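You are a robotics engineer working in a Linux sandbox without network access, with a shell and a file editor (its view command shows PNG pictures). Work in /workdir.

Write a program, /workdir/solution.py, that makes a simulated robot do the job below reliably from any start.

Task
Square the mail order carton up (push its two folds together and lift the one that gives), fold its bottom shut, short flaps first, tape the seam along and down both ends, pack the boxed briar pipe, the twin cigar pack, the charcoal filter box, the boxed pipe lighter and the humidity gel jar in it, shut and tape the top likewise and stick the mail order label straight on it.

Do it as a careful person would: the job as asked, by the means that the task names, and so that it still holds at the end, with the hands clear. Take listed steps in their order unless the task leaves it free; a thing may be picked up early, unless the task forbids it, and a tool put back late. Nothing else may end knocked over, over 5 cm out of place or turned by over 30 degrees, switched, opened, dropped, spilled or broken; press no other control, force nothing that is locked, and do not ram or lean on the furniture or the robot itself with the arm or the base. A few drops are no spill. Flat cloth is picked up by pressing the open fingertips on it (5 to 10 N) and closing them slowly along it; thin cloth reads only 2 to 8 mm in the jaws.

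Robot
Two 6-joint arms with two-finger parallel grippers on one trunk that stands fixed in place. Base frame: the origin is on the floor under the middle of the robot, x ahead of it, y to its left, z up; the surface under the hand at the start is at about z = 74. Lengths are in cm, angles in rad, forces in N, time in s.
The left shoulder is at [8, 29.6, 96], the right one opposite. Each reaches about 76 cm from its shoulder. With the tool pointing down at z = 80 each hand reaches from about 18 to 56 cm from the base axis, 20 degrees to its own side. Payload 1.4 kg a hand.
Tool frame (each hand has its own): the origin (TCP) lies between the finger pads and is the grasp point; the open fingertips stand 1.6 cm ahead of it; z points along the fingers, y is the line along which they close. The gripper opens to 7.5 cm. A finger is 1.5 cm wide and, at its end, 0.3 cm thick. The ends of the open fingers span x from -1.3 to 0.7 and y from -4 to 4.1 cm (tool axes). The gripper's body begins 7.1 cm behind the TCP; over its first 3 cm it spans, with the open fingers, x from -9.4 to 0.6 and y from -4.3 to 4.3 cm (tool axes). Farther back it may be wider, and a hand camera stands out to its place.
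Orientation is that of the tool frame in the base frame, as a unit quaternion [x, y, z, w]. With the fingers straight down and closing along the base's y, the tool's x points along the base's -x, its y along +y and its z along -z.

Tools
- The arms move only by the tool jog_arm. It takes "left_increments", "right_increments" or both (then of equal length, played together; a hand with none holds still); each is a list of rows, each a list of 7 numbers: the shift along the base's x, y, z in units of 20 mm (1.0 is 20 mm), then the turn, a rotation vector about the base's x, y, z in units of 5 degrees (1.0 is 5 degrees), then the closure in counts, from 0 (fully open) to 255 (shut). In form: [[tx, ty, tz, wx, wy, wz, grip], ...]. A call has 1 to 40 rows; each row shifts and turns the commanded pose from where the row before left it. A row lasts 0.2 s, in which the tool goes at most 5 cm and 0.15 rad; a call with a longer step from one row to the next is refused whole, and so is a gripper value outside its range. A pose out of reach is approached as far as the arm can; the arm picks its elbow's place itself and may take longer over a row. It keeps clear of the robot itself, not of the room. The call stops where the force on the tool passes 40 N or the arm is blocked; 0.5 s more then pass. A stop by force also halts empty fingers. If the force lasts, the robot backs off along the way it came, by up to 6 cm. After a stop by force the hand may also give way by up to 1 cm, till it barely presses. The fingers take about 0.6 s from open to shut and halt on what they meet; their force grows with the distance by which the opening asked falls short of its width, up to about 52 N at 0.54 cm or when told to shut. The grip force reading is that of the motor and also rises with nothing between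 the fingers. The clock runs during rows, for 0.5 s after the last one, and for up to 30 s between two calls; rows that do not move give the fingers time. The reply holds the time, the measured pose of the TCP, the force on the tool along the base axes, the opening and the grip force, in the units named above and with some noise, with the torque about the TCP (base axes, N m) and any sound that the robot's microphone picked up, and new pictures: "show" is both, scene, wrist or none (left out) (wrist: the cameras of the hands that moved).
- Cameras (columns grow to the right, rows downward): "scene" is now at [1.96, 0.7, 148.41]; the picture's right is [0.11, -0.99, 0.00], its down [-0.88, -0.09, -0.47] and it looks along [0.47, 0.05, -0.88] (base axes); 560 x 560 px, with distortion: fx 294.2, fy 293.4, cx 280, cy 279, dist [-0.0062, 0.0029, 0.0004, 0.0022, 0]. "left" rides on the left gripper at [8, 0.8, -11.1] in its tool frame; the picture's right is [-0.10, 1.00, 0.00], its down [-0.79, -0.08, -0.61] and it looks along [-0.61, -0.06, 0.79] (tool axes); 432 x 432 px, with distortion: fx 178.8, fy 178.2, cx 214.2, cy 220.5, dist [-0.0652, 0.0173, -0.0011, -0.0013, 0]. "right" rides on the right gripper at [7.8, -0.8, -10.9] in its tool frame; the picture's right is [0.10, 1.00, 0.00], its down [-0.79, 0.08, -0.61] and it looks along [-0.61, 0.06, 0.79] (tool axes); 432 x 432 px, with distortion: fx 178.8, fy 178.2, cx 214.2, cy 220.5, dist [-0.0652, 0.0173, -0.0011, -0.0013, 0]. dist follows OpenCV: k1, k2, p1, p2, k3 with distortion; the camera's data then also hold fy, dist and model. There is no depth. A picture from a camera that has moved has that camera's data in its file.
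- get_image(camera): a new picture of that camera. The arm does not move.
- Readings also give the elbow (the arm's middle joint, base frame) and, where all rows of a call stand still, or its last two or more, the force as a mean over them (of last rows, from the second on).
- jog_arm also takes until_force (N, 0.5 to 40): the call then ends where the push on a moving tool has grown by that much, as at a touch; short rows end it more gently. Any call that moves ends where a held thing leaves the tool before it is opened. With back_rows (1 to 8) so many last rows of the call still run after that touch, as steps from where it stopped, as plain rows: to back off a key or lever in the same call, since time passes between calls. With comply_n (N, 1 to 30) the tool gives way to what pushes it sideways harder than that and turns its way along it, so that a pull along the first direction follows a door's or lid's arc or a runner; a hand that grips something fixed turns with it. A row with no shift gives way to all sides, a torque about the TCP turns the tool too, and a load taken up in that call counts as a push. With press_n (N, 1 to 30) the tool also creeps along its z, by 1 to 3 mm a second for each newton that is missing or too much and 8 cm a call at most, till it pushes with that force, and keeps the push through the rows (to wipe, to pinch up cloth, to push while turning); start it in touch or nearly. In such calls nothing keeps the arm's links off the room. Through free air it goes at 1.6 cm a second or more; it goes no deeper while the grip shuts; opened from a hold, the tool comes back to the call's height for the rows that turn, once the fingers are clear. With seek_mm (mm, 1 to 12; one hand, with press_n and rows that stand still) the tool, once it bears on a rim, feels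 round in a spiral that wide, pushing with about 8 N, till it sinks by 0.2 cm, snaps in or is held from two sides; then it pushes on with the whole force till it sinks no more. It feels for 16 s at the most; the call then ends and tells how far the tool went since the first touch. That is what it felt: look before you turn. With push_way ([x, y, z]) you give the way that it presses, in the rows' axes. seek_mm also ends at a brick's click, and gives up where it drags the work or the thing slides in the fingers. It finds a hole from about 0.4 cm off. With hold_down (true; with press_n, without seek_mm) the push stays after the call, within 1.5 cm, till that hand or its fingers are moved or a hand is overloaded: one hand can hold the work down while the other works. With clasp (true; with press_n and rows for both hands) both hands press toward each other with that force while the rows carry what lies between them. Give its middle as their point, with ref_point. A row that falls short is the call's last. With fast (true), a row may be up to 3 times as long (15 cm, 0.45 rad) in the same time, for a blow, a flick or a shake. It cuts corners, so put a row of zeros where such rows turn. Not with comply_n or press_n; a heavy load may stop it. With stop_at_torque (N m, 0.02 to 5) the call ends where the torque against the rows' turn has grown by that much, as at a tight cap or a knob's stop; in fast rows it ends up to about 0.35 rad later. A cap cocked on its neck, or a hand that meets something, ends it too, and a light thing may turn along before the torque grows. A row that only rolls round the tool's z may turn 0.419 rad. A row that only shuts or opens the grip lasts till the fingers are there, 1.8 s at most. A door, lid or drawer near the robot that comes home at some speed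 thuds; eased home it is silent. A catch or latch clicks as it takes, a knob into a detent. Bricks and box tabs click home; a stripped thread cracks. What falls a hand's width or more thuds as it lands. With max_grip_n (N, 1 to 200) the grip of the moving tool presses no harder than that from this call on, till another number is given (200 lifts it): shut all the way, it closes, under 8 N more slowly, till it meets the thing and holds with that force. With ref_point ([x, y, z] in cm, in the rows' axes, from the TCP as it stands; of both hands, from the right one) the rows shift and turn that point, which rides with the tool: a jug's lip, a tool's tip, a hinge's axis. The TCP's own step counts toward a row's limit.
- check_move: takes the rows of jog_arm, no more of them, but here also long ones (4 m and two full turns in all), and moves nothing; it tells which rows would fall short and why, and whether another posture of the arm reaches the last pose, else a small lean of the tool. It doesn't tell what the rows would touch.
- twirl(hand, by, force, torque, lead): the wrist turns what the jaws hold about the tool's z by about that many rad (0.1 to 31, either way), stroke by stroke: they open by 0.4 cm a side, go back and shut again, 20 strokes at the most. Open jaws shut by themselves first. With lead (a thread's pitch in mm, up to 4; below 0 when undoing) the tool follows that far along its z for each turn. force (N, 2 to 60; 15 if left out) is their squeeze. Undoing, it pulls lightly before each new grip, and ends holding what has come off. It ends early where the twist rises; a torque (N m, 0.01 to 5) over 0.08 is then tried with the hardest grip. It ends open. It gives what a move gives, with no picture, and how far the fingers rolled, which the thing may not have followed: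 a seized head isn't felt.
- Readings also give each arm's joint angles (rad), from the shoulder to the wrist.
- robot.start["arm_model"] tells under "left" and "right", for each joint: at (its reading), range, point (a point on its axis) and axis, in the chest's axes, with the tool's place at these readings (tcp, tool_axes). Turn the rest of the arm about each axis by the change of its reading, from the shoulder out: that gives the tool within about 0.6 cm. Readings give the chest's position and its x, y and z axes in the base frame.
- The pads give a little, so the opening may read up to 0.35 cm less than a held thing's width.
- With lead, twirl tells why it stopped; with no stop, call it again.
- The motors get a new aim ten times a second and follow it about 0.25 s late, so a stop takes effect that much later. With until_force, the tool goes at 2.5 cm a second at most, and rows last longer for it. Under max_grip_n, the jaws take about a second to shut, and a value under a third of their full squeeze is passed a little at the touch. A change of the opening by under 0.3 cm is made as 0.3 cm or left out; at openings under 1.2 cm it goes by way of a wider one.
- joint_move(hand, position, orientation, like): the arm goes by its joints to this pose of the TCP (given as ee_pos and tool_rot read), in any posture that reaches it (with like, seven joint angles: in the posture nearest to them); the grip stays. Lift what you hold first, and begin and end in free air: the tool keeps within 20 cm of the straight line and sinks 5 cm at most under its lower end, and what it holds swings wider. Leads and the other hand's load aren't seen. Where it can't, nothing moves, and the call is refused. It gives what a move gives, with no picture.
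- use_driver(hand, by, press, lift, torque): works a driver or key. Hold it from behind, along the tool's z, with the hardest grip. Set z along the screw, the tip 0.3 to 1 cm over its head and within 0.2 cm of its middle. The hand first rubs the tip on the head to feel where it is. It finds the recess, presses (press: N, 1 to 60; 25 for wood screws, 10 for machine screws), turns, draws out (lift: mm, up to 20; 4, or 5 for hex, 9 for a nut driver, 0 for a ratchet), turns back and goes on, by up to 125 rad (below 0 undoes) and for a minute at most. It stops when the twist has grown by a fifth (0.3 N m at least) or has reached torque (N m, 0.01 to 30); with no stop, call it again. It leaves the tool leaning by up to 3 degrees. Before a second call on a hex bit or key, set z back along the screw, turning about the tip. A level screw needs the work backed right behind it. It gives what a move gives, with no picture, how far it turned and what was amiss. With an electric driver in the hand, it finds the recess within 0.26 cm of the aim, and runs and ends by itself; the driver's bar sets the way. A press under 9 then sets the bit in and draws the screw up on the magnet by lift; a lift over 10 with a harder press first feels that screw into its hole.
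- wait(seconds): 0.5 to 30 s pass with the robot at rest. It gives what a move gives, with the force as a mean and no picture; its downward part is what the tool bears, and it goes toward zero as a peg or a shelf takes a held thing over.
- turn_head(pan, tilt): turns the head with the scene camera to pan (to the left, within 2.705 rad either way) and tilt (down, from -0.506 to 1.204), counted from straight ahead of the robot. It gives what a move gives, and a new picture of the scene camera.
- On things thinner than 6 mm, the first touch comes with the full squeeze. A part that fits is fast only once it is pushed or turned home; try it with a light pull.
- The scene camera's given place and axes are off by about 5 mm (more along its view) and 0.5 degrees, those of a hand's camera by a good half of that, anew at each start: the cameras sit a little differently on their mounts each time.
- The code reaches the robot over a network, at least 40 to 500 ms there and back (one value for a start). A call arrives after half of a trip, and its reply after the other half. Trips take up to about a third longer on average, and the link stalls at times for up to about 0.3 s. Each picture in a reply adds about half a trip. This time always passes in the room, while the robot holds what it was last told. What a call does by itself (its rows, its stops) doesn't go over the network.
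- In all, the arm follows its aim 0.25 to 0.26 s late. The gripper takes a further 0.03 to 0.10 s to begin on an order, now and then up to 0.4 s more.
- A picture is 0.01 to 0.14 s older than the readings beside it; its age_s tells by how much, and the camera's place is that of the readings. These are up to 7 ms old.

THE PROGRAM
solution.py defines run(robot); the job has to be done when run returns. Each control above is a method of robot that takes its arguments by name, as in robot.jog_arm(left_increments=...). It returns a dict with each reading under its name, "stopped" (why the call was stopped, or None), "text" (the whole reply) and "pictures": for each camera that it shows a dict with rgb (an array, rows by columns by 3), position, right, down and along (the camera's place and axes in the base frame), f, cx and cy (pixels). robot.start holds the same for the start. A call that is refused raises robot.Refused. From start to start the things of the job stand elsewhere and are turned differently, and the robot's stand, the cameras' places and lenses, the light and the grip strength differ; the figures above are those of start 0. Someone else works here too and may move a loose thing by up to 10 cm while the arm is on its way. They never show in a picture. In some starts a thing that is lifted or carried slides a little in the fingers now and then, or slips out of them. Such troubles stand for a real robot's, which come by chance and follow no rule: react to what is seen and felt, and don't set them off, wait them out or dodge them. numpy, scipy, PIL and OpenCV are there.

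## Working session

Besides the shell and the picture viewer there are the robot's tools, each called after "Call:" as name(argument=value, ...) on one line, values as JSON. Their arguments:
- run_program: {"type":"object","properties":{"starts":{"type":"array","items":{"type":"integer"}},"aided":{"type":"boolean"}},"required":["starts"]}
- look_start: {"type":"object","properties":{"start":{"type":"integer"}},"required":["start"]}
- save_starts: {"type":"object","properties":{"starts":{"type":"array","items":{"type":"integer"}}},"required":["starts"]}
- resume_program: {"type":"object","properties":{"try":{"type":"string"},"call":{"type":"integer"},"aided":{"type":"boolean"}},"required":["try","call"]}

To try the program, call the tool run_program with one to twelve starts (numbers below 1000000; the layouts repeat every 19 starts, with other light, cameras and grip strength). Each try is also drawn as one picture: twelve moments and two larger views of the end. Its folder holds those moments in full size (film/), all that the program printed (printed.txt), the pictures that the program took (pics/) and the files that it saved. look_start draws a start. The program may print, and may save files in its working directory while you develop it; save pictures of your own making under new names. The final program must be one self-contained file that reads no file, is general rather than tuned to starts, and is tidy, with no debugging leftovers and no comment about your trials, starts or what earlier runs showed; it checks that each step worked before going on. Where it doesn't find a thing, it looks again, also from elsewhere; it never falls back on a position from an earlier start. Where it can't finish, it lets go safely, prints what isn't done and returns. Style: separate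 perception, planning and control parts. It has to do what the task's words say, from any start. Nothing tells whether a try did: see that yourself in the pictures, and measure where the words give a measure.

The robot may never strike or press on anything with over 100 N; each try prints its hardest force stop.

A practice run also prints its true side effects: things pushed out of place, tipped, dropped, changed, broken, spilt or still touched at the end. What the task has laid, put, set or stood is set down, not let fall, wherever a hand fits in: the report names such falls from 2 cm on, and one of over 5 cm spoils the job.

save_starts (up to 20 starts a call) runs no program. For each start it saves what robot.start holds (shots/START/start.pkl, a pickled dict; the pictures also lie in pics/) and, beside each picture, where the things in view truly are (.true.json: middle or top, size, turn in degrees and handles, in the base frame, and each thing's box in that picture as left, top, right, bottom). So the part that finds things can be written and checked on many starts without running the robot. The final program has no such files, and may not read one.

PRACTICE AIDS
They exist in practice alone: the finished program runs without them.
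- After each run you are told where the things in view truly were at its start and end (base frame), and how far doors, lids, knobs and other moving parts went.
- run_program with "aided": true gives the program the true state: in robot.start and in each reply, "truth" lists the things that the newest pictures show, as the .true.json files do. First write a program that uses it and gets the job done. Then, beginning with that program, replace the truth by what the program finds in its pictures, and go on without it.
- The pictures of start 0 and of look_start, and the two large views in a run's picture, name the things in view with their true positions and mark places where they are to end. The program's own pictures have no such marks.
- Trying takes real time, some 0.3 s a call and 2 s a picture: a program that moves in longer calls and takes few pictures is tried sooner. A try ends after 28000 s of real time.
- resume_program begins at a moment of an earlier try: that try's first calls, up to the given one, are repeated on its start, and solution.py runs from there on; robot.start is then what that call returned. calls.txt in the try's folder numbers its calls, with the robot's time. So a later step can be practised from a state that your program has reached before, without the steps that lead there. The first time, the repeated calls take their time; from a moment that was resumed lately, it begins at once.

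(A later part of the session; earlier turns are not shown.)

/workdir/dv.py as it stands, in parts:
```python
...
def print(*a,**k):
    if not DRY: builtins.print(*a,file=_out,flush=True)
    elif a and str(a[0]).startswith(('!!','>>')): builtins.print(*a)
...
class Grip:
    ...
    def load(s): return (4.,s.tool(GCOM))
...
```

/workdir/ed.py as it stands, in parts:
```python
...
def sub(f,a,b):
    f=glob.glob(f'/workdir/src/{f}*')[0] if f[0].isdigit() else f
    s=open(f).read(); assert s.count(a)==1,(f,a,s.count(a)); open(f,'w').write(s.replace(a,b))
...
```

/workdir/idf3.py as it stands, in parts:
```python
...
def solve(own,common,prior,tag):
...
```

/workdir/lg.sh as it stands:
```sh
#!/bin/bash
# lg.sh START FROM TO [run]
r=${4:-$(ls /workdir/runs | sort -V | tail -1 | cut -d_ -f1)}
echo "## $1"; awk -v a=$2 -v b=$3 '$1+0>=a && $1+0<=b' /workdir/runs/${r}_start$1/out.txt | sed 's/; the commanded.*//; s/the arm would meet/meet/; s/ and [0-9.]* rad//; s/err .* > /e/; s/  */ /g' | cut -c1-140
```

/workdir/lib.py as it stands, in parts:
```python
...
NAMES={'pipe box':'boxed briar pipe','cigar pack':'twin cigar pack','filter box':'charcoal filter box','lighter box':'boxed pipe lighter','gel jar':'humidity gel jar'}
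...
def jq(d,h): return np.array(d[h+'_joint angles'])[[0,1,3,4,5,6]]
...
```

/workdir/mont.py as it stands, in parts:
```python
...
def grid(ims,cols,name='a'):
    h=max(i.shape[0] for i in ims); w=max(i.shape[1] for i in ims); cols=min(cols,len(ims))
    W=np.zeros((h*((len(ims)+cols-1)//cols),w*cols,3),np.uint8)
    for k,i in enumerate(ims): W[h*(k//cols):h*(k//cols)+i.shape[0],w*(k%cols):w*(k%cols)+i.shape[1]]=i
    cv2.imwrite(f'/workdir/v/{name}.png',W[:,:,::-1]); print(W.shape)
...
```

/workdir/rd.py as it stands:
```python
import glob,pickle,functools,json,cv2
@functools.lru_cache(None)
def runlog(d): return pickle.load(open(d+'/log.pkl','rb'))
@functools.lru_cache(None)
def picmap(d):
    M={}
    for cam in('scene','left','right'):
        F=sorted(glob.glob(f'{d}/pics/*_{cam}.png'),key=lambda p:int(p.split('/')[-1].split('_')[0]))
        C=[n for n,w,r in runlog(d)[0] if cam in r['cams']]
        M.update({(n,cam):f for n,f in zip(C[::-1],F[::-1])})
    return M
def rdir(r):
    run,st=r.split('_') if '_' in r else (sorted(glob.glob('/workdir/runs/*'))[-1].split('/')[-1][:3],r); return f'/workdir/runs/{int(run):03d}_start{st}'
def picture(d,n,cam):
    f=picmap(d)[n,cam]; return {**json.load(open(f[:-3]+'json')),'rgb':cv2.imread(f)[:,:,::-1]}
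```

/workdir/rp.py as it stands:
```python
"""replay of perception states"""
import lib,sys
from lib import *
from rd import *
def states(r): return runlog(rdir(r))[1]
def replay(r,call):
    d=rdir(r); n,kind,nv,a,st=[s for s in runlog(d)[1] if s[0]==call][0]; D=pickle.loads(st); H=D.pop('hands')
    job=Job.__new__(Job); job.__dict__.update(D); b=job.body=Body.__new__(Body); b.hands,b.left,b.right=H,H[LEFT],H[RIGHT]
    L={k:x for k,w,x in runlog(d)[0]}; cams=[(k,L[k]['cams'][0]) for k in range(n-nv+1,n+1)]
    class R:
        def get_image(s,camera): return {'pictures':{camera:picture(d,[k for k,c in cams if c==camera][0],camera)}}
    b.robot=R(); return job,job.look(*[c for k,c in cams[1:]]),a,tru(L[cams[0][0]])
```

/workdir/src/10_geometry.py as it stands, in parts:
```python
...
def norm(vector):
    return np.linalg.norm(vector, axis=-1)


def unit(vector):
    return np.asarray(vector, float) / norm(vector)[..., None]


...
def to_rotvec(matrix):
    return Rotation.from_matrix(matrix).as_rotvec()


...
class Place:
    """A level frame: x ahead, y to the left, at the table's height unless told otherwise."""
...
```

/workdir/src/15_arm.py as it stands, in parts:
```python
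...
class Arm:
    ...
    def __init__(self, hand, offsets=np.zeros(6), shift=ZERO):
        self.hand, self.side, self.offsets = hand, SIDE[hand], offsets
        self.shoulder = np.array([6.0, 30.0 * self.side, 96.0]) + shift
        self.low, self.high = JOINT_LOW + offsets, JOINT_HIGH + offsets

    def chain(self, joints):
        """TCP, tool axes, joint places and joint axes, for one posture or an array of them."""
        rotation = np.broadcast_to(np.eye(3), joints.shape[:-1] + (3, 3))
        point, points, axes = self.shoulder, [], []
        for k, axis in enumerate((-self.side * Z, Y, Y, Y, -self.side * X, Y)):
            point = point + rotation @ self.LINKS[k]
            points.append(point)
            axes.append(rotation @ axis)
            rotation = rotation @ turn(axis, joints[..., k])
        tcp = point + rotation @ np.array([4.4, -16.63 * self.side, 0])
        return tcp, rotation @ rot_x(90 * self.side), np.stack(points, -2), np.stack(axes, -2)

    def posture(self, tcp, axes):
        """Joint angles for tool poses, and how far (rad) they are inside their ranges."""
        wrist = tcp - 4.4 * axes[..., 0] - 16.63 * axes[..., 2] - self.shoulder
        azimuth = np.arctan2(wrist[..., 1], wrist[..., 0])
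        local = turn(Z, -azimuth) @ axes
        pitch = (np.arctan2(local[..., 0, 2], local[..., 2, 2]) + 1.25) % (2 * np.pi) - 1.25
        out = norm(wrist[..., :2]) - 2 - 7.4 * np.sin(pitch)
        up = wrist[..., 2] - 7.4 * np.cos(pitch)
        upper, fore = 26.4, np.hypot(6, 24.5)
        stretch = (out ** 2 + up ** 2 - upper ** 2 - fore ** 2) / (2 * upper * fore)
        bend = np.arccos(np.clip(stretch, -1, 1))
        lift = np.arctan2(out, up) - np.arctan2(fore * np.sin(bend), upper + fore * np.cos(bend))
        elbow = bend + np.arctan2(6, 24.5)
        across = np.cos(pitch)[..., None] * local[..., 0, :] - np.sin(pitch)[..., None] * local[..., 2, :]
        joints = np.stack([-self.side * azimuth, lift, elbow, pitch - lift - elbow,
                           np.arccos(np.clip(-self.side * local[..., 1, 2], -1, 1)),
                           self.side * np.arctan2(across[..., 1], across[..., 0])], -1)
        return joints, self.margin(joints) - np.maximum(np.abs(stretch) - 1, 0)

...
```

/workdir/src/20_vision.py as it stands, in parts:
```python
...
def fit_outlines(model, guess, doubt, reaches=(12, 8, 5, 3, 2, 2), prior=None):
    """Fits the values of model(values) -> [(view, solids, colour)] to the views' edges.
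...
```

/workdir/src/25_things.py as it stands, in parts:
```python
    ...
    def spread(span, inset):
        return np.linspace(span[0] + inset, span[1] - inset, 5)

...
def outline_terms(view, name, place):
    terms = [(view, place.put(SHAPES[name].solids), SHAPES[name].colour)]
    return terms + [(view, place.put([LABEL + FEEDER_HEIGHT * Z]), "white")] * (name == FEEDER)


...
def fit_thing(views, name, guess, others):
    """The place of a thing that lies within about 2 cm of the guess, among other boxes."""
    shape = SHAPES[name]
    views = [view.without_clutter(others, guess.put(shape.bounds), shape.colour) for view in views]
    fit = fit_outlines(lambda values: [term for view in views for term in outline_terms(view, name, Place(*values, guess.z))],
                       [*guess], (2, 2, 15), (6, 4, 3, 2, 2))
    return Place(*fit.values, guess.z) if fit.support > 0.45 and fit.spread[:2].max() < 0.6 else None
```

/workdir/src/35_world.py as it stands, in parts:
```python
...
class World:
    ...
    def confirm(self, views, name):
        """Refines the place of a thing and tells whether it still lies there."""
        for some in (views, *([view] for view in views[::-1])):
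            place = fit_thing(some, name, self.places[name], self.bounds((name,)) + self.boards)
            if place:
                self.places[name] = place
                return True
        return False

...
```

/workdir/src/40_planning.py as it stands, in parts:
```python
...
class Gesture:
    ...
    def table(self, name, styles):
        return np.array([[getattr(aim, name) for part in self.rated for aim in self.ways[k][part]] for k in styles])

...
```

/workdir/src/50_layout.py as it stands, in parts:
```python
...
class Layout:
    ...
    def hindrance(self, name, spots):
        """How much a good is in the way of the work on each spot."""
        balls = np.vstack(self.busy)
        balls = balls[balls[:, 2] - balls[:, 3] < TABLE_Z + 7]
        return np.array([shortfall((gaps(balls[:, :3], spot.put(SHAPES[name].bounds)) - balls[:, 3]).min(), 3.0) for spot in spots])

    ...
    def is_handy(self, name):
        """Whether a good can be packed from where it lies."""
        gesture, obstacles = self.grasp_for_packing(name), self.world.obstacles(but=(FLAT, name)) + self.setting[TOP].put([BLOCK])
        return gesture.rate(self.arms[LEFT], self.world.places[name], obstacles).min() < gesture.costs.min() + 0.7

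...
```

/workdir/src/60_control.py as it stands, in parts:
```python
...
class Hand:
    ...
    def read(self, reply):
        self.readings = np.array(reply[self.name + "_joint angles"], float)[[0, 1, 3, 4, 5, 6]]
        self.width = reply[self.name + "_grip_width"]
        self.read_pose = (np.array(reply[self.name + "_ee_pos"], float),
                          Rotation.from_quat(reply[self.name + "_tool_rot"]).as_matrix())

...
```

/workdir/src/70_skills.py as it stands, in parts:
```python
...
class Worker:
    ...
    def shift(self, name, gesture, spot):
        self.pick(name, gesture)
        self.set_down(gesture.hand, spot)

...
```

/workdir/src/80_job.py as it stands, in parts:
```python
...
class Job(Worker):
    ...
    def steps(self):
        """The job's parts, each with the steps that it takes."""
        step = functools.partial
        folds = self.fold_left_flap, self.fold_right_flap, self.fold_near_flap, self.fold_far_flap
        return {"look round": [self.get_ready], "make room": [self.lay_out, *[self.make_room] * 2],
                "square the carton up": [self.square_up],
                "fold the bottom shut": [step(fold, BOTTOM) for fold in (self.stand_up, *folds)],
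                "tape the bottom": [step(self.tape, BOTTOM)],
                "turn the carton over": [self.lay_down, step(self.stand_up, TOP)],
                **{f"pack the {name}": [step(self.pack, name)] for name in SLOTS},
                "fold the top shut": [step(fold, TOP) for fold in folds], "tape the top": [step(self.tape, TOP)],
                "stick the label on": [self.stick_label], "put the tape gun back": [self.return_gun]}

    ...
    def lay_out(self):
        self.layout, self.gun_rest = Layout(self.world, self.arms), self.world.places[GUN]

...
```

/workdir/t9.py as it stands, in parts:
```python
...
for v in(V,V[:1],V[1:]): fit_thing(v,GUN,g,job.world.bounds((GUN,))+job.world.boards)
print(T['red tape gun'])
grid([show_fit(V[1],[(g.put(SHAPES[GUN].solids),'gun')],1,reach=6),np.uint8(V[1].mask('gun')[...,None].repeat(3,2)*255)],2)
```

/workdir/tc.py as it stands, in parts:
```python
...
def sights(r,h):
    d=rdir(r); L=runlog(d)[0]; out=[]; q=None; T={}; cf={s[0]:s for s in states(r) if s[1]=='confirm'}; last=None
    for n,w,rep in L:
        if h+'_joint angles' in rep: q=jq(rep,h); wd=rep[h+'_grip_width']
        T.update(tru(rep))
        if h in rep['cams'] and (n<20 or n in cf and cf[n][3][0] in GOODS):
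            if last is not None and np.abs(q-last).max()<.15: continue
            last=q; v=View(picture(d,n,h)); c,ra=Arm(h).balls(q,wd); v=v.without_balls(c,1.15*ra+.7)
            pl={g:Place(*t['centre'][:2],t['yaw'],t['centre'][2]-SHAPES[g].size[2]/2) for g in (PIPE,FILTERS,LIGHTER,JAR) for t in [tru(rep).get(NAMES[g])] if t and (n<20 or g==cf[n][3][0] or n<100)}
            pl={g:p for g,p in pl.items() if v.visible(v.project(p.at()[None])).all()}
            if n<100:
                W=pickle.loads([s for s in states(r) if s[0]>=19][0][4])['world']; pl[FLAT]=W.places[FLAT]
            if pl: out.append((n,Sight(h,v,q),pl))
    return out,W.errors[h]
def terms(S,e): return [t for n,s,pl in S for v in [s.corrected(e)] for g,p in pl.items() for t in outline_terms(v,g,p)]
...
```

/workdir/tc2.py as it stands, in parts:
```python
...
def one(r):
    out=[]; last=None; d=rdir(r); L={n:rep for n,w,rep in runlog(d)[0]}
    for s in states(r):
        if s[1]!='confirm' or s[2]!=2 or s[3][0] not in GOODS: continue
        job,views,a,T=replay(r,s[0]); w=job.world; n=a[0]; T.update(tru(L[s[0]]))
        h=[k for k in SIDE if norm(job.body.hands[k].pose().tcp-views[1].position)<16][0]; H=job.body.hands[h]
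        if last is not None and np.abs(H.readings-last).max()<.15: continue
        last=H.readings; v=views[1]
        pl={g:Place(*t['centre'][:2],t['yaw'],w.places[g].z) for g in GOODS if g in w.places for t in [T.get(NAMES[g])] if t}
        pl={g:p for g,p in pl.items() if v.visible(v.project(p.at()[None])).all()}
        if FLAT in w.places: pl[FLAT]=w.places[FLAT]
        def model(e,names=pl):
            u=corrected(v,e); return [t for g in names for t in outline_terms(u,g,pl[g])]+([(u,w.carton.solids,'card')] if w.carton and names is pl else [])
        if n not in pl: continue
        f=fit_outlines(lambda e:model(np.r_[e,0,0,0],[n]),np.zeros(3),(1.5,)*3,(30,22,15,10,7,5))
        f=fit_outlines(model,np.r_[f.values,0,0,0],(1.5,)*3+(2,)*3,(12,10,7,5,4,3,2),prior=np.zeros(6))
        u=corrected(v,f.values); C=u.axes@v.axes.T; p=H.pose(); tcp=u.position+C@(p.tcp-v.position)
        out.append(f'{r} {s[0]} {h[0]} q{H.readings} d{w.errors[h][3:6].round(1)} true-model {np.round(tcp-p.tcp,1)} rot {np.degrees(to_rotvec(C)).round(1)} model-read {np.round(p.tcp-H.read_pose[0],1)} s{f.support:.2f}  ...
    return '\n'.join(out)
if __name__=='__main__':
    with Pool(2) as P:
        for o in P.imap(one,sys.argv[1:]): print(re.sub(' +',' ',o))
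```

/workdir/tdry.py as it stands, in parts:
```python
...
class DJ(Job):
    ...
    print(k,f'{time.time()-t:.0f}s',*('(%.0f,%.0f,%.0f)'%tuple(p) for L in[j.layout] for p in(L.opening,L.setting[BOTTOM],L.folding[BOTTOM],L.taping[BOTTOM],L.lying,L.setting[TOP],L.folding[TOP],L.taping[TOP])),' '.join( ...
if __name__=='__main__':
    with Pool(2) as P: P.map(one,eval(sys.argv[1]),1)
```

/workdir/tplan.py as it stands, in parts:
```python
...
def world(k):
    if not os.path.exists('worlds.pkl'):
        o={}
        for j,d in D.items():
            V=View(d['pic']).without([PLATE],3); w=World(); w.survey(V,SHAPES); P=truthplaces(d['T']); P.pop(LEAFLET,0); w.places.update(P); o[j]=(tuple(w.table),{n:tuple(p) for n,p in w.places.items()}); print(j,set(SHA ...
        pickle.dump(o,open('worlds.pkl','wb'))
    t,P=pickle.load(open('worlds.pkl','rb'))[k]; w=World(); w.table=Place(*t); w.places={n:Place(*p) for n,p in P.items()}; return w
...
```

```bash
cd /workdir; export OMP_NUM_THREADS=1; cat > t.py <<'E'
from rp import *
for r in ('067_16','067_8','067_3'):
    R=[(jq(rep,'left'),np.array(rep['left_ee_pos']),np.array(rep['left_elbow'])) for n,w,rep in runlog(rdir(r))[0] if 'left_ee_pos' in rep]
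    R.sort(key=lambda a:a[0][2])
    for q,p,e in [R[k] for k in (0,5,20,40,len(R)//2,-1)]:
        t,_,P,_=Arm(LEFT).chain(q); print(r,q,t-p,P[2]-e)
E
python3 t.py
```

```text
067_16 [0.13 1.24 0.55 1.09 2.08 1.19] [-0.02 -0.05 -0.04] [-0.01  0.03 -0.02]
067_16 [0.14 1.24 0.74 0.89 2.08 1.19] [-0.01 -0.05  0.  ] [ 0.   -0.06 -0.  ]
067_16 [ 0.58  1.12  0.86  0.3   1.36 -0.64] [ 0.01  0.06 -0.03] [ 0.03  0.04 -0.01]
067_16 [0.61 0.83 1.12 0.8  0.92 1.86] [ 0.01 -0.01 -0.  ] [ 0.01 -0.03 -0.01]
067_16 [-0.3  -0.62  1.92  0.82  1.38 -0.12] [ 0.02  0.   -0.02] [0.07 0.02 0.04]
067_16 [ 0.76 -0.43  2.44 -0.08  0.96 -0.23] [ 0.   -0.01 -0.01] [ 0.   -0.03  0.03]
067_8 [ 0.32  1.34  0.41  1.02  1.89 -1.73] [0.02 0.07 0.04] [ 0.   -0.   -0.02]
067_8 [ 0.32  1.32  0.45  0.99  1.89 -1.73] [ 0.02  0.04 -0.03] [0.02 0.03 0.02]
067_8 [-0.3  -0.61  1.91  0.85  1.35 -0.21] [-0.03 -0.   -0.05] [ 0.01  0.05 -0.02]
067_8 [0.26 0.4  2.   0.69 1.55 0.2 ] [ 0.   -0.02  0.01] [-0.01 -0.05 -0.  ]
067_8 [-0.3  -0.61  1.92  0.9   1.37 -0.14] [-0.02  0.    0.04] [-0.04 -0.    0.02]
067_8 [ 0.21 -0.26  2.37  0.56  1.78  0.78] [-0.01  0.02 -0.03] [-0.07 -0.03  0.05]
067_3 [ 0.11  1.23  0.62  1.03  0.9  -1.1 ] [-0.05 -0.04 -0.03] [-0.03 -0.04 -0.05]
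067_3 [0.37 0.94 0.81 1.21 0.8  1.37] [ 0.    0.02 -0.05] [-0.03 -0.   -0.04]
067_3 [0.43 1.05 1.08 0.63 0.92 1.72] [-0.03 -0.03 -0.05] [-0.03 -0.04  0.01]
067_3 [ 0.61  0.35  1.48  0.96  1.24 -0.68] [-0.01 -0.01 -0.01] [-0.02 -0.04 -0.01]
067_3 [-0.29 -0.61  1.93  0.95  1.39 -0.19] [0.02 0.01 0.06] [-0.04 -0.01 -0.01]
067_3 [ 0.71 -0.25  2.72 -0.4   0.98 -0.3 ] [-0.03  0.01 -0.03] [ 0.01  0.   -0.05]
```

```bash
cd /workdir; export OMP_NUM_THREADS=1; python3 - <<'E'
s=open('tc2.py').read()
s=s.replace("        out.append(f'{r}","        out.append((r,s[0],h,H.readings,H.arm.shift if 0 else H.arm.shoulder-Arm(h).shoulder,tcp-p.tcp,np.degrees(to_rotvec(C)),f.support,f.spread[:3].max())); continue\n        out.append(f'{r}").replace("return '\\n'.join(out)","return out")
s=s[:s.index("        for o in P.imap")]+"        pickle.dump(sum(P.map(one,sys.argv[1:]),[]),open('tc3.pkl','wb'))\n"
open('tc3.py','w').write(s)
E
ls -d runs/06[3-7]*|tr '\n' ' '; python3 tc3.py $(ls -d runs/067* | sed 's/.*\///; s/start//'); cat > t.py <<'E'
from lib import *
O=[o for o in pickle.load(open('tc3.pkl','rb')) if o[7]>.55 and o[8]<.42]; print(len(O))
O.sort(key=lambda o:o[3][2])
def pred(o,lam,wr=1):
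    t,R,P,A=Arm(o[2]).chain(o[3]); J=np.vstack([np.cross(A,t-P).T/100,wr*A.T]); dq=J.T@np.linalg.solve(J@J.T+lam**2*np.eye(6),np.r_[o[4]/100,0,0,0])
    return (J@dq)[:3]*100-o[4]
for o in O[:24]:
    t,R,P,A=Arm(o[2]).chain(o[3]); u=unit(P[3]-P[1]); print(o[0],o[1],o[2][0],'el %.2f shift_r %.1f err_r %.1f'%(o[3][2],o[4]@u,o[5]@u),'z %.1f'%o[5][2],'pred %.1f'%(pred(o,.06)@u))
for lam in (1e-4,.02,.03,.04,.05,.06,.07,.08,.1):
    E=np.array([o[5]-pred(o,lam) for o in O]); print(lam,np.sqrt((E**2).mean(0)),np.sqrt((E[:24]**2).mean(0)),E[:24].mean(0))
E
python3 t.py
```

```text
runs/063_start14 runs/064_start9 runs/065_start14 runs/066_start0 runs/066_start11 runs/066_start13 runs/066_start14 runs/066_start18 runs/066_start2 runs/066_start4 runs/066_start5 runs/066_start7 runs/066_start9 runs/067_start1 runs/067_start10 runs/067_start12 runs/067_start15 runs/067_start16 runs/067_start2 runs/067_start3 runs/067_start4 runs/067_start6 runs/067_start8 55
067_8 38 l el 0.41 shift_r 1.2 err_r -1.4 z -0.3 pred -1.0
067_2 61 l el 0.50 shift_r -0.5 err_r -0.0 z -0.2 pred 0.4
067_6 63 l el 0.58 shift_r -0.3 err_r -0.2 z -0.2 pred 0.2
067_16 302 l el 0.59 shift_r 1.5 err_r -1.7 z -0.5 pred -1.1
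067_3 265 l el 0.62 shift_r -1.5 err_r 0.3 z -0.7 pred 1.0
067_6 47 l el 0.64 shift_r -0.3 err_r -0.1 z -0.2 pred 0.2
067_10 54 r el 0.77 shift_r 0.9 err_r -0.3 z -0.2 pred -0.5
067_4 317 l el 0.78 shift_r 1.3 err_r -0.7 z -0.0 pred -0.7
067_16 260 l el 0.80 shift_r 1.7 err_r -1.1 z -0.2 pred -0.8
067_6 22 l el 0.81 shift_r -0.3 err_r -0.1 z -0.2 pred 0.2
067_16 297 l el 0.82 shift_r 1.5 err_r -1.1 z -0.3 pred -0.7
067_10 38 l el 0.83 shift_r 0.2 err_r -0.4 z -0.2 pred -0.1
067_12 83 l el 0.83 shift_r 0.4 err_r -0.4 z -0.3 pred -0.2
067_2 45 l el 0.83 shift_r -0.5 err_r -0.3 z -0.2 pred 0.2
067_10 117 r el 0.85 shift_r 0.8 err_r -0.1 z -0.2 pred -0.4
067_16 71 l el 0.85 shift_r 1.7 err_r -1.3 z -0.3 pred -0.8
067_15 262 l el 0.86 shift_r 0.5 err_r -0.1 z -0.2 pred -0.2
067_1 77 l el 0.86 shift_r 0.5 err_r -0.1 z 0.0 pred -0.2
067_12 372 l el 0.87 shift_r 0.5 err_r -0.1 z 0.0 pred -0.2
067_10 69 l el 0.89 shift_r 0.3 err_r -0.3 z -0.6 pred -0.1
067_15 54 l el 0.90 shift_r 0.5 err_r 0.0 z -0.3 pred -0.2
067_4 264 l el 0.91 shift_r 1.4 err_r -0.5 z -0.0 pred -0.6
067_2 306 l el 0.92 shift_r -0.5 err_r -0.2 z -0.1 pred 0.2
067_2 325 l el 0.94 shift_r -0.4 err_r -0.1 z -0.1 pred 0.2
0.0001 [0.46 0.3  0.22] [0.67 0.38 0.29] [-0.36  0.17 -0.23]
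0.02 [0.37 0.29 0.22] [0.54 0.38 0.28] [-0.31  0.15 -0.22]
0.03 [0.32 0.29 0.22] [0.46 0.37 0.28] [-0.27  0.14 -0.21]
0.04 [0.29 0.29 0.22] [0.4  0.38 0.28] [-0.23  0.13 -0.21]
0.05 [0.28 0.29 0.22] [0.36 0.38 0.28] [-0.2   0.12 -0.2 ]
0.06 [0.28 0.29 0.22] [0.34 0.38 0.28] [-0.16  0.11 -0.2 ]
0.07 [0.29 0.29 0.22] [0.34 0.39 0.28] [-0.13  0.1  -0.19]
0.08 [0.32 0.29 0.22] [0.34 0.39 0.28] [-0.11  0.1  -0.19]
0.1 [0.37 0.29 0.22] [0.36 0.4  0.28] [-0.08  0.09 -0.19]
```

```bash
cd /workdir; export OMP_NUM_THREADS=1; cat ed.py; cat > e.py <<'E'
from ed import *
sub('15','''        self.hand, self.side, self.offsets = hand, SIDE[hand], offsets
''','''        self.hand, self.side, self.offsets, self.shift = hand, SIDE[hand], offsets, shift
''')
sub('15','''    def chain(self, joints):''','''    def shrinkage(self, line):
        """The share by which the line from shoulder to wrist is shorter: a stretched arm loses its shift."""
        return np.interp(norm(line), (44, 48.5, 51), (0, 0.3, 0.85)) * (line @ self.shift) / norm(line) ** 2

    def chain(self, joints):''')
sub('15','''            point = point + rotation @ self.LINKS[k]
''','''            point = point + rotation @ self.LINKS[k]
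            if k == 3:
                point = point - (point - points[1]) * self.shrinkage(point - points[1])[..., None]
''')
sub('15','''        upper, fore = 26.4, np.hypot(6, 24.5)
        stretch = (out ** 2 + up ** 2 - upper ** 2 - fore ** 2) / (2 * upper * fore)
''','''        line = wanted = np.stack([out * np.cos(azimuth), out * np.sin(azimuth), up], -1)
        for _ in range(3):
            line = wanted / (1 - self.shrinkage(line))[..., None]
        upper, fore = 26.4, np.hypot(6, 24.5)
        stretch = (norm(line) ** 2 - upper ** 2 - fore ** 2) / (2 * upper * fore)
''')
sub('35','''        """Refines the place of a thing and tells whether it still lies there."""
        for some in (views, *([view] for view in views[::-1])):
''','''        """Refines the place of a thing and tells whether it still lies there. For a good, the hand's view comes first."""
        for some in [views] * (name not in GOODS) + [[view] for view in views[::-1]]:
''')
sub('25','''    fit = fit_outlines(lambda values: [term for view in views for term in outline_terms(view, name, Place(*values, guess.z))],
                       [*guess], (2, 2, 15), (6, 4, 3, 2, 2))
''','''    widest = min(2 * view.focal[0] / norm(view.position - guess.at()) for view in views)
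    fit = fit_outlines(lambda values: [term for view in views for term in outline_terms(view, name, Place(*values, guess.z))],
                       [*guess], (2, 2, 15), [reach for reach in (18, 13, 9) if reach < widest] + [6, 4, 3, 2, 2])
''')
E
python3 e.py; cat > t.py <<'E'
from rp import *
from multiprocessing import Pool
def one(r):
  o=[]; last=None
  for s in states(r):
    if s[1]!='confirm': continue
    job,views,a,T=replay(r,s[0]); w=job.world; n=a[0]
    if last==n: continue
    last=n
    t=T.get({**NAMES,GUN:'red tape gun',FEEDER:'label'}.get(n)); ok=w.confirm(views,n); p=w.places[n]
    o.append(f'{n[:3]}{int(ok)}'+(str(np.round([p.x-t['centre'][0],p.y-t['centre'][1]],1)) if t else ''))
  return re.sub(' +',' ',r+' '+' '.join(o))
with Pool(2) as P: print('\n'.join(P.map(one,sys.argv[1:])))
E
sed -i "s/    job=Job.__new__(Job); job.__dict__.update(D)/    for h,x in H.items(): x.arm.shift=x.arm.shoulder-Arm(h).shoulder\n    job=Job.__new__(Job); job.__dict__.update(D)/" rp.py
python3 t.py $(ls -d runs/067* | sed 's/.*\///; s/start//')
```

```text
import glob
def sub(f,a,b):
    f=glob.glob(f'/workdir/src/{f}*')[0] if f[0].isdigit() else f
    s=open(f).read(); assert s.count(a)==1,(f,a,s.count(a)); open(f,'w').write(s.replace(a,b))
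def between(f,a,b,new):
    """replaces from the start of a up to (not including) b"""
    f=glob.glob(f'/workdir/src/{f}*')[0] if f[0].isdigit() else f
    s=open(f).read(); assert s.count(a)==1,(f,a,s.count(a)); i=s.index(a); j=s.index(b,i+1) if b else len(s); open(f,'w').write(s[:i]+new+s[j:])
067_1 gel1[-0.1 -0.3] fil1[-0.2 -0.3] cig1[ 0.1 -0.1] pip1[-0.2 -0.1] fla1 tap1[ 0.2 -0.2]
067_10 fil1[0. 0.1] cig1[ 0.4 -0.2] lig1[-0.2 0. ] pip1[-0.2 -0.2] fla1 tap1[ 0.2 -0.2] cig1[ 0.2 -0. ]
067_12 fil0[-3.7 -4.1] cig1[ 0.1 -0.3] pip1[-0. -0.3] lig1[ 0.4 -0.2] fla1 tap1[-0.1 -0. ] cig1[ 0.1 -0.2] pip1[-0.1 -0.2] gel1[-0.2 0.2] fil1[-0. -0.1] lig1[-0.2 0.1] tap1[-0.1 -0. ]
067_15 fil1[-0.1 -0.1] cig1[-0.1 -0. ] pip1[-0.2 0.3] fla1 tap1[ 0.2 -0.1] cig1[0. 0.1] pip1[-0.1 -0.1] gel1[ 0.5 -0.3] fil1[-0. 0.1] lig1[-0.3 -0.1] tap1[ 0.2 -0.1] lab1[0.1 0.1] tap1[ 0.2 -0.1]
067_16 gel1[-0.1 -0.3] lig1[0.3 0.1] cig1[-0.1 -0.2] pip1[ 0.6 -0.2] fla1 tap1[ 0.3 -0.3] cig1[0.2 0.1] pip1[0.3 0.5] gel1[-0.2 0. ] fil1[ 0.7 -0.1]
067_2 gel1[ 0.1 -0.1] fil1[ 0.5 -0.2] pip1[ 0.9 -0.6] fla1 tap1[0.2 0. ] cig1[0.3 0.2] pip1[0.1 0.6] gel1[0.1 0.2] fil1[0.1 0.2] lig1[-0. 0.1] tap1[ 0.4 -0.1] lab1[0.1 0.2] tap1[0. 0.2]
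067_3 fil1[ 0.2 -0.3] lig1[0.1 0. ] cig1[0.3 0.1] fla1 tap1[0.2 0. ] cig1[0.1 0.2] pip1[ 0.3 -0.1] gel1[-0.1 0.3] fil1[-0.1 0.3] lig1[0. 0.4] tap1[0.2 0.1] lab1[0.1 0.2] tap1[0.2 0.1]
067_4 gel0[2.9 7. ] lig1[-0.2 -0. ] cig1[ 0.1 -0.1] pip1[ 0. -0.] fla1 tap1[ 0.2 -0.1] cig1[0.1 0.2] pip1[ 0. -0.3] gel1[-0.1 -0.3] fil1[-0.2 -0.5] lig1[-0.1 -0.1] tap1[ 0.3 -0.2] lab1[-0.3 -0.2]
067_6 fil1[0.3 0. ] pip1[0.2 0.1] cig1[ 0.6 -0. ] fla1 tap1[0.3 0.1]
067_8 gel1[-0.2 -0.1] pip1[ 0.5 -0.2]
```

```bash
cd /workdir; ./lg.sh 10 54 185 067 | grep -v -E "put15[3-9]|put160|pick13[67]"
```

```text
## 10
54 CONFIRM lighter box 1 (67.6,-3.2,48.8) lig(0.3,0.3,-0.2)
57 stage57/pick138 R(-0.2,0.1,-0.5)w4.51 
58 stage57/pick144 R(-0.1,0.2,-1.1)w4.37 
66 plan stage63 l 0.8 -20 0 0 0
69 CONFIRM lighter box 0 (39.5,-8.7,24.7) lig(0.2,0.6,0.7)
71 SURVEY missing ['lighter box'] lig(0.2,0.6,0.7)
73 stage63/find46 R(-0.3,0.1,0.4) 
74 SURVEY missing ['lighter box'] lig(0.2,0.6,0.7)
76 stage63/find46 L(0.1,-0.2,0.1) R(0.1,0.1,0.6) 
77 SURVEY missing ['lighter box'] lig(0.2,0.6,0.7)
79 stage63/find46 L(-0.1,-0.1,0.1) 
80 SURVEY missing ['lighter box'] lig(0.2,0.6,0.7)
80 PRINT Trouble: not found: lighter box.
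81 attempt32/<lambda>200 
82 plan stage63 l 0.8 -20 0 0 0
85 CONFIRM lighter box 0 (39.5,-8.7,24.7) lig(0.2,0.6,0.7)
87 SURVEY missing ['lighter box'] lig(0.2,0.6,0.7)
89 stage63/find46 R(0.0,-0.1,0.0) 
90 SURVEY missing ['lighter box'] lig(0.2,0.6,0.7)
92 stage63/find46 L(0.2,-0.2,0.2) R(0.1,-0.2,0.2) 
93 SURVEY missing ['lighter box'] lig(0.2,0.6,0.7)
95 stage63/find46 L(0.0,-0.1,-0.0) 
96 SURVEY missing ['lighter box'] lig(0.2,0.6,0.7)
96 PRINT Trouble: not found: lighter box.
97 attempt32/<lambda>200 R(0.0,-0.0,-0.0) 
98 plan stage63 l 0.8 -20 0 0 0
101 CONFIRM lighter box 1 (39.6,-9.4,24.1) lig(0.3,-0.1,0.1)
104 stage63/pick138 L(0.2,-0.4,0.2)w4.19 
105 stage63/pick144 L(0.1,-0.0,-0.5) 
114 plan stage57 r 0.3 10 0 10 0
117 CONFIRM pipe box 1 (63.1,-19.1,-102.1) pip(0.2,-0.2,-0.1)
120 stage57/pick138 R(-0.2,-0.1,-0.7)w4.86 
121 stage57/pick144 R(-0.1,0.1,-0.6) 
129 layout (46.0,6.0,-10.0) (44.0,-6.0,5.0) (42.0,-22.0,0.0) (48.0,-8.0,59.0) (50.0,0.0,-10.0) (46.0,4.0,0.0) (46.0,-20.0,10.0) (50.0,-8.0,6
129 ===== 2 square the carton up
129 plan crack_fold101 l 3.3 15 0 45
129 plan crack_fold101 r 0.0 0 0 35
134 CONFIRM flat carton 1 (40.8,-4.8,-5.1) 
135 crack_fold103 L(1.2,-1.3,3.1) R(0.1,0.1,0.0) 
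136 crack_fold104 
137 crack_fold105 L(-0.0,-3.6,4.2) R(-0.3,1.1,-0.0) 
137 PRINT Trouble: the fingers have slid over the folds.
138 attempt32/<lambda>200 L(-0.0,-0.2,0.3) 
139 attempt32/back_off211 L(-0.1,-0.0,-0.6) 
140 attempt32/back_off211 R(-0.2,0.1,-0.2) 
143 plan crack_fold101 l 2.2 15 0 45
143 plan crack_fold101 r 0.0 0 0 35
148 CONFIRM flat carton 1 (40.7,-4.1,-5.4) 
149 crack_fold103 L(0.0,-0.2,0.1) R(-0.0,-0.1,-0.1) 
150 crack_fold104 
151 crack_fold105 L(-0.6,0.0,-0.2) R(-0.1,0.9,-0.1) 
152 crack_fold108 L(-0.8,-0.6,-0.0) R(0.2,0.3,0.0) 
153 crack_fold112 R(0.2,0.4,0.2) 
154 crack_fold114 L(-0.5,-0.2,-0.2) R(-0.2,-2.1,-0.3) 
155 crack_fold112 L(-0.9,-0.8,-0.1) R(-0.2,0.8,0.2) 
156 crack_fold114 L(-0.6,-0.1,-0.2) R(-0.1,-2.1,-0.3) 
157 crack_fold112 L(-1.0,-0.9,-0.1) R(-0.3,1.1,0.2) 
158 crack_fold114 L(-0.5,-0.0,-0.2) R(-0.3,-2.0,-0.5) 
159 crack_fold117 L(-0.4,-0.2,-0.4) R(-0.1,-0.0,-0.4) 
159 PRINT Trouble: the folds did not give.
160 attempt32/<lambda>200 L(0.1,-0.1,0.1) R(0.3,-0.1,-0.1) 
161 attempt32/back_off211 L(-0.0,-0.2,-0.3) 
162 attempt32/back_off211 R(-0.0,0.0,-0.4) 
165 plan crack_fold101 l 0.0 0 0 45
165 plan crack_fold101 r 0.0 0 0 35
170 CONFIRM flat carton 1 (45.2,6.1,-9.7) 
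171 crack_fold103 L(0.0,-0.1,0.2) R(0.1,-0.1,0.0) 
172 crack_fold104 R(-0.4,0.1,-0.3) 
173 crack_fold105 L(0.1,-0.0,-0.1) R(-0.4,1.0,-0.1) 
174 crack_fold108 L(-0.0,-0.1,-0.1) R(-0.5,1.0,0.3) 
175 crack_fold112 R(-0.4,1.1,0.2) 
176 crack_fold114 R(-0.5,-1.7,-0.5) 
177 crack_fold112 L(-0.2,-0.6,-0.1) R(-0.7,1.3,0.3) 
178 crack_fold114 L(-0.2,-0.0,-0.2) R(-0.6,-1.7,-0.3) 
179 crack_fold112 L(-0.3,-0.8,-0.0) R(-0.8,1.4,0.1) 
180 crack_fold114 L(-0.1,-0.1,-0.2) R(-0.6,-1.8,-0.5) 
181 crack_fold117 L(-0.0,-0.2,-0.2) R(-0.2,-0.0,-0.3) 
181 PRINT Trouble: the folds did not give.
182 attempt32/<lambda>200 L(-0.1,-0.3,0.1) 
183 attempt32/back_off211 L(-0.0,-0.1,0.0) 
184 attempt32/back_off211 R(-0.2,0.0,-0.3) 
```

```bash
cd /workdir; ./lg.sh 10 186 202 067;  ./lg.sh 10 352 370 067; python3 m.py 100,120,400,420 1.44 3 067_10:68,69l,132,133l,363,365,367-369
```

```text
## 10
187 plan crack_fold101 l 0.0 0 0 45
187 plan crack_fold101 r 0.0 0 0 35
192 CONFIRM flat carton 1 (46.0,6.2,-9.9) 
193 crack_fold103 L(0.0,-0.3,0.2) R(0.0,-0.0,-0.1) 
194 crack_fold104 
195 crack_fold105 L(-0.2,0.0,-0.1) R(-0.3,0.9,0.2) 
196 crack_fold108 L(-0.2,-0.0,-0.1) R(-0.1,1.0,0.3) 
197 crack_fold112 R(-0.2,1.3,0.5) W13 
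198 crack_fold114 R(-0.1,0.0,-0.1) W36 
199 square_up91 R(-0.3,-0.8,-0.8) W127 
200 square_up92 L(-0.4,-0.2,-0.4) R(-0.2,0.4,-0.3) W64 
## 10
352 stand_up148/release190 R(0.1,0.2,-0.0) 
354 SEE 1 (48.6,4.5,-3.7) s90 [-3 -4 -3 2] e(1.6,-1.6,-3.4)6.0
354 ===== 6 pack the cigar pack
354 plan pack295 l 5.3 -42 -2 0 0
357 CONFIRM cigar pack 1 (61.9,31.1,-31.5) cig(0.2,-0.0,-0.5)
358 pack295/pick136 L(0.0,0.0,0.2) 
359 pack295/pick137 
360 pack295/pick138 L(-0.1,0.0,-0.3)w4.32 
361 pack295/pick144 L(0.0,0.1,-0.4) 
361 plan pack296 l 0.5 -42 -2 0 0
363 SEE 1 (42.8,4.4,0.1) s90 [-3 1 0 0] e(0.0,-0.0,-0.1)0.1
363 plan pack296 l 0.0 -42 -2 0 0
365 SEE 1 (42.7,4.3,0.2) s90 [-5 1 0 0] e(-0.0,-0.1,-0.1)0.2
366 pack298/put153 L(1.0,1.3,2.9) lt38 stopped in row 16 (left hand): the force on the tool passed its limit at 41 N (the readings are from 
366 PRINT Trouble: stopped in row 16 (left hand): the force on the tool passed its limit at 41 N (the readings are from after the stop)
367 attempt32/<lambda>200 L(1.2,0.6,6.2) lt18 
368 attempt32/go86 L(2.1,-0.2,7.0) lt15 
369 attempt32/put153 L(4.2,-0.6,11.4) lt28 
370 attempt32/put154 L(4.2,-0.7,11.1) lt35 
(864, 1296, 3)
```

View /workdir/v/a.png

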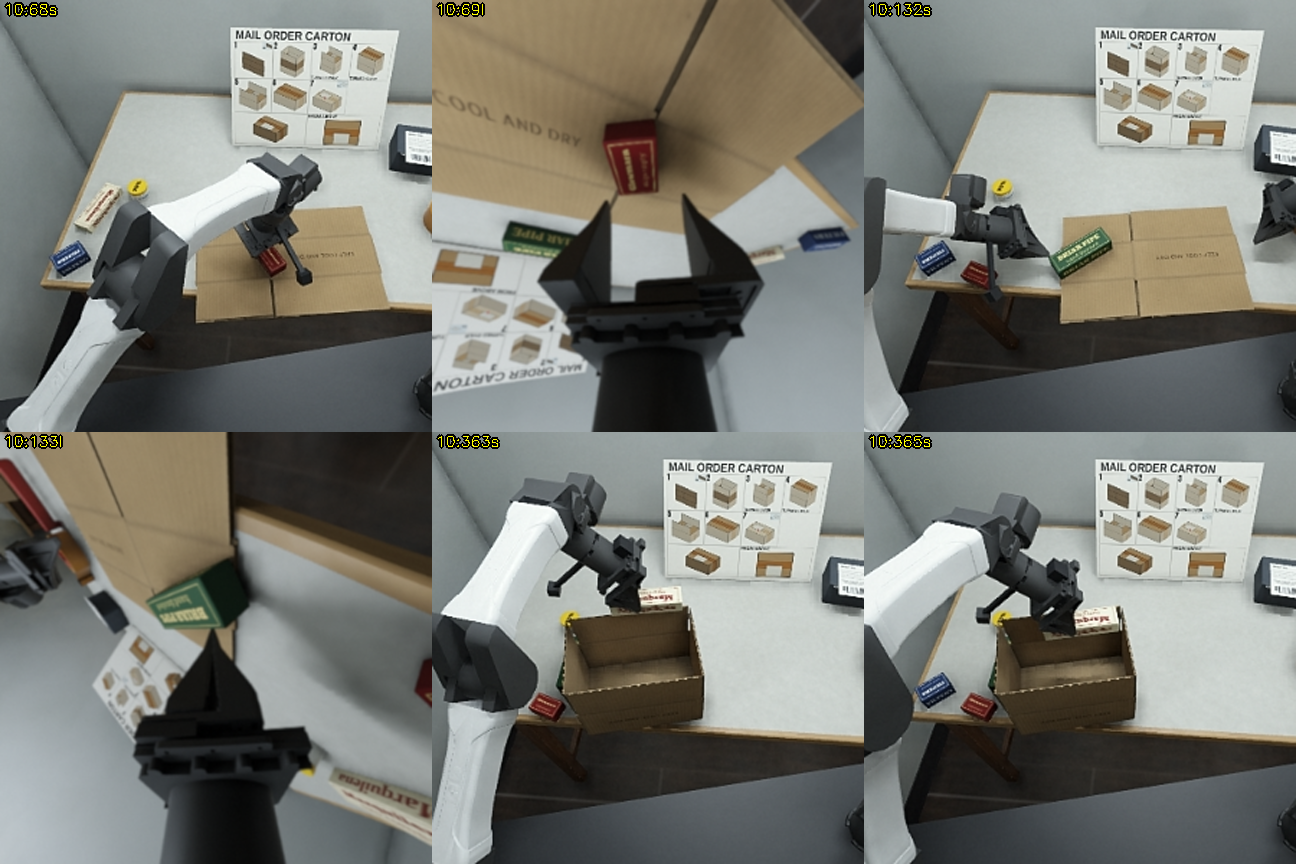

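```bash
cd /workdir; export OMP_NUM_THREADS=1; cat tplan.py | head -30; cat > tstage.py <<'E'
"""top view of the layouts after make_room: tstage.py '[ks]'"""
from tdry import *
def one(k):
    j=DJ(k); t=time.time(); before=dict(j.world.places); j.lay_out(); t1=time.time()-t
    for f in j.steps()['make room'][1:]: f()
    w,L=j.world,j.layout; S=2.4; im=np.full((int(85*S),int(160*S),3),255,np.uint8)
    px=lambda P:np.int32(np.c_[80-P[:,1],100-P[:,0]]*S)
    def poly(B,c,fill=0):
        for b in B: (cv2.fillConvexPoly(im,cv2.convexHull(px(b)),c) if fill else cv2.polylines(im,[cv2.convexHull(px(b))],True,c))
    B=np.vstack(L.busy); B=B[B[:,2]-B[:,3]<TABLE_Z+5]
    for b in B: cv2.circle(im,tuple(map(int,px(b[None])[0])),int(b[3]*S)+1,(225,225,225),-1)
    poly(w.table.put([TABLE_TOP]),(0,0,0)); C={PIPE:(0,150,0),CIGARS:(200,160,100),FILTERS:(0,0,220),LIGHTER:(220,0,0),JAR:(220,200,0)}
    for n,p in before.items(): poly(p.put(SHAPES[n].bounds),C.get(n,(90,90,90)))
    for n in GOODS: poly(w.places[n].put(SHAPES[n].bounds),C[n],1)
    poly(L.opening.put(SHAPES[FLAT].bounds),(255,0,255)); poly(L.setting[TOP].put([BLOCK]),(0,200,200)); poly(L.taping[TOP].put([BLOCK]),(255,128,0))
    print(k,'%.0f %.0fs'%(t1,time.time()-t),' '.join(j.body.o),'|',*(f'{n[0]}:{L.hindrance(n,[w.places[n]])[0]:.1f}{"" if L.is_handy(n) else "U"}' for n in GOODS),flush=True)
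    return caption(im,str(k))
if __name__=='__main__':
    with Pool(2) as P: grid(P.map(one,eval(sys.argv[1]),1),4)
E
time python3 tstage.py 'range(19)'
```

```text
from tfind import *
import os
def world(k):
    if not os.path.exists('worlds.pkl'):
        o={}
        for j,d in D.items():
            V=View(d['pic']).without([PLATE],3); w=World(); w.survey(V,SHAPES); P=truthplaces(d['T']); P.pop(LEAFLET,0); w.places.update(P); o[j]=(tuple(w.table),{n:tuple(p) for n,p in w.places.items()}); print(j,set(SHAPES)-set(w.places))
        pickle.dump(o,open('worlds.pkl','wb'))
    t,P=pickle.load(open('worlds.pkl','rb'))[k]; w=World(); w.table=Place(*t); w.places={n:Place(*p) for n,p in P.items()}; return w
arms={h:Arm(h) for h in SIDE}
def chart(G,H,yaws,xs=range(48,30,-3),ys=range(8,-26,-3)):
    for x in xs:
        print(x,' | '.join(''.join((lambda c:'#' if c>3 else '+' if c>=.95 else str(int(c*10)))(sum((g.postures(arms[g.hand],[Place(x,y,yaw,74+H)],range(len(g.ways)))[1][0]).min() for g in G)) for y in ys) for yaw in yaws))
if __name__=='__main__':
    world(0)
    for H in(18.7,10.3):
        print('fold',H,(0,10,20,30,40)); chart([hold_far_flap(),fold_short_flap(LEFT,140),fold_short_flap(RIGHT,140),pinch_near_flap(),bridge_short_flaps(),draw_far_flap()],H,(0,10,20,30,40))
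        print('tape',H,(30,40,50,60,70)); chart([pinch_near_flap().only('rest','leave'),press_long_flaps(),run_tape(gun_grip())],H,(30,40,50,60,70))
    print('tongs'); chart([tongs(h) for h in SIDE],0,(10,30,40,50,60))
0 16 22s fL lL pL | p:0.0 c:0.0 f:0.0 l:0.0 g:0.0
1 18 24s gL fL cL pL fL | p:0.0 c:0.0 f:0.0U l:0.0 g:0.0
2 11 15s gL fL pL | p:0.0 c:0.3 f:0.0 l:0.0 g:0.0
3 14 20s fL lL cL | p:0.0 c:0.0 f:0.0 l:0.0 g:0.0
4 26 33s gL lL cL pL fL | p:0.0U c:0.0 f:0.0 l:0.0 g:0.0
5 22 28s gL fL cL pL | p:0.0 c:0.0 f:0.0 l:0.0 g:0.0
7 14 20s fL pL lL | p:0.0 c:0.3 f:0.0 l:0.0 g:0.1
6 31 37s fL rake rake pL draw_near69r=4.4 rake cR stage57r=1.4 cL | p:0.0 c:0.0 f:0.0 l:0.0 g:0.0
8 14 18s gL rake pL fR fL | p:0.0 c:0.2 f:0.0 l:0.0 g:0.0
10 11 19s fL cL lR lL pR cL | p:3.6U c:0.0 f:0.0 l:0.1U g:0.0
9 20 24s fL pL | p:0.0 c:0.0 f:0.0 l:0.4 g:0.0
11 22 27s gL pL fL | p:0.0 c:0.0 f:0.0 l:0.0 g:0.0
12 24 31s fL cL pL lL | p:0.0 c:0.0 f:0.0 l:0.0 g:0.0
14 12 15s lL | p:0.1 c:0.0 f:0.0 l:0.0 g:0.0
13 16 19s pL | p:0.0 c:0.3 f:0.0 l:0.0 g:0.0
15 11 17s fL fL | p:0.2U c:2.0U f:0.0U l:0.0 g:0.0
16 18 25s gL lL cL fL lL | p:0.3U c:0.0 f:0.0 l:0.0 g:0.0
18 15 21s gL pL cL fL | p:0.0 c:0.0 f:0.0 l:0.0 g:0.0
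17 28 35s lL gL pR | p:3.6U c:3.0U f:3.0U l:0.1 g:0.0
(1020, 1536, 3)
real	3m54.949s
user	7m28.262s
sys	0m10.964s
```

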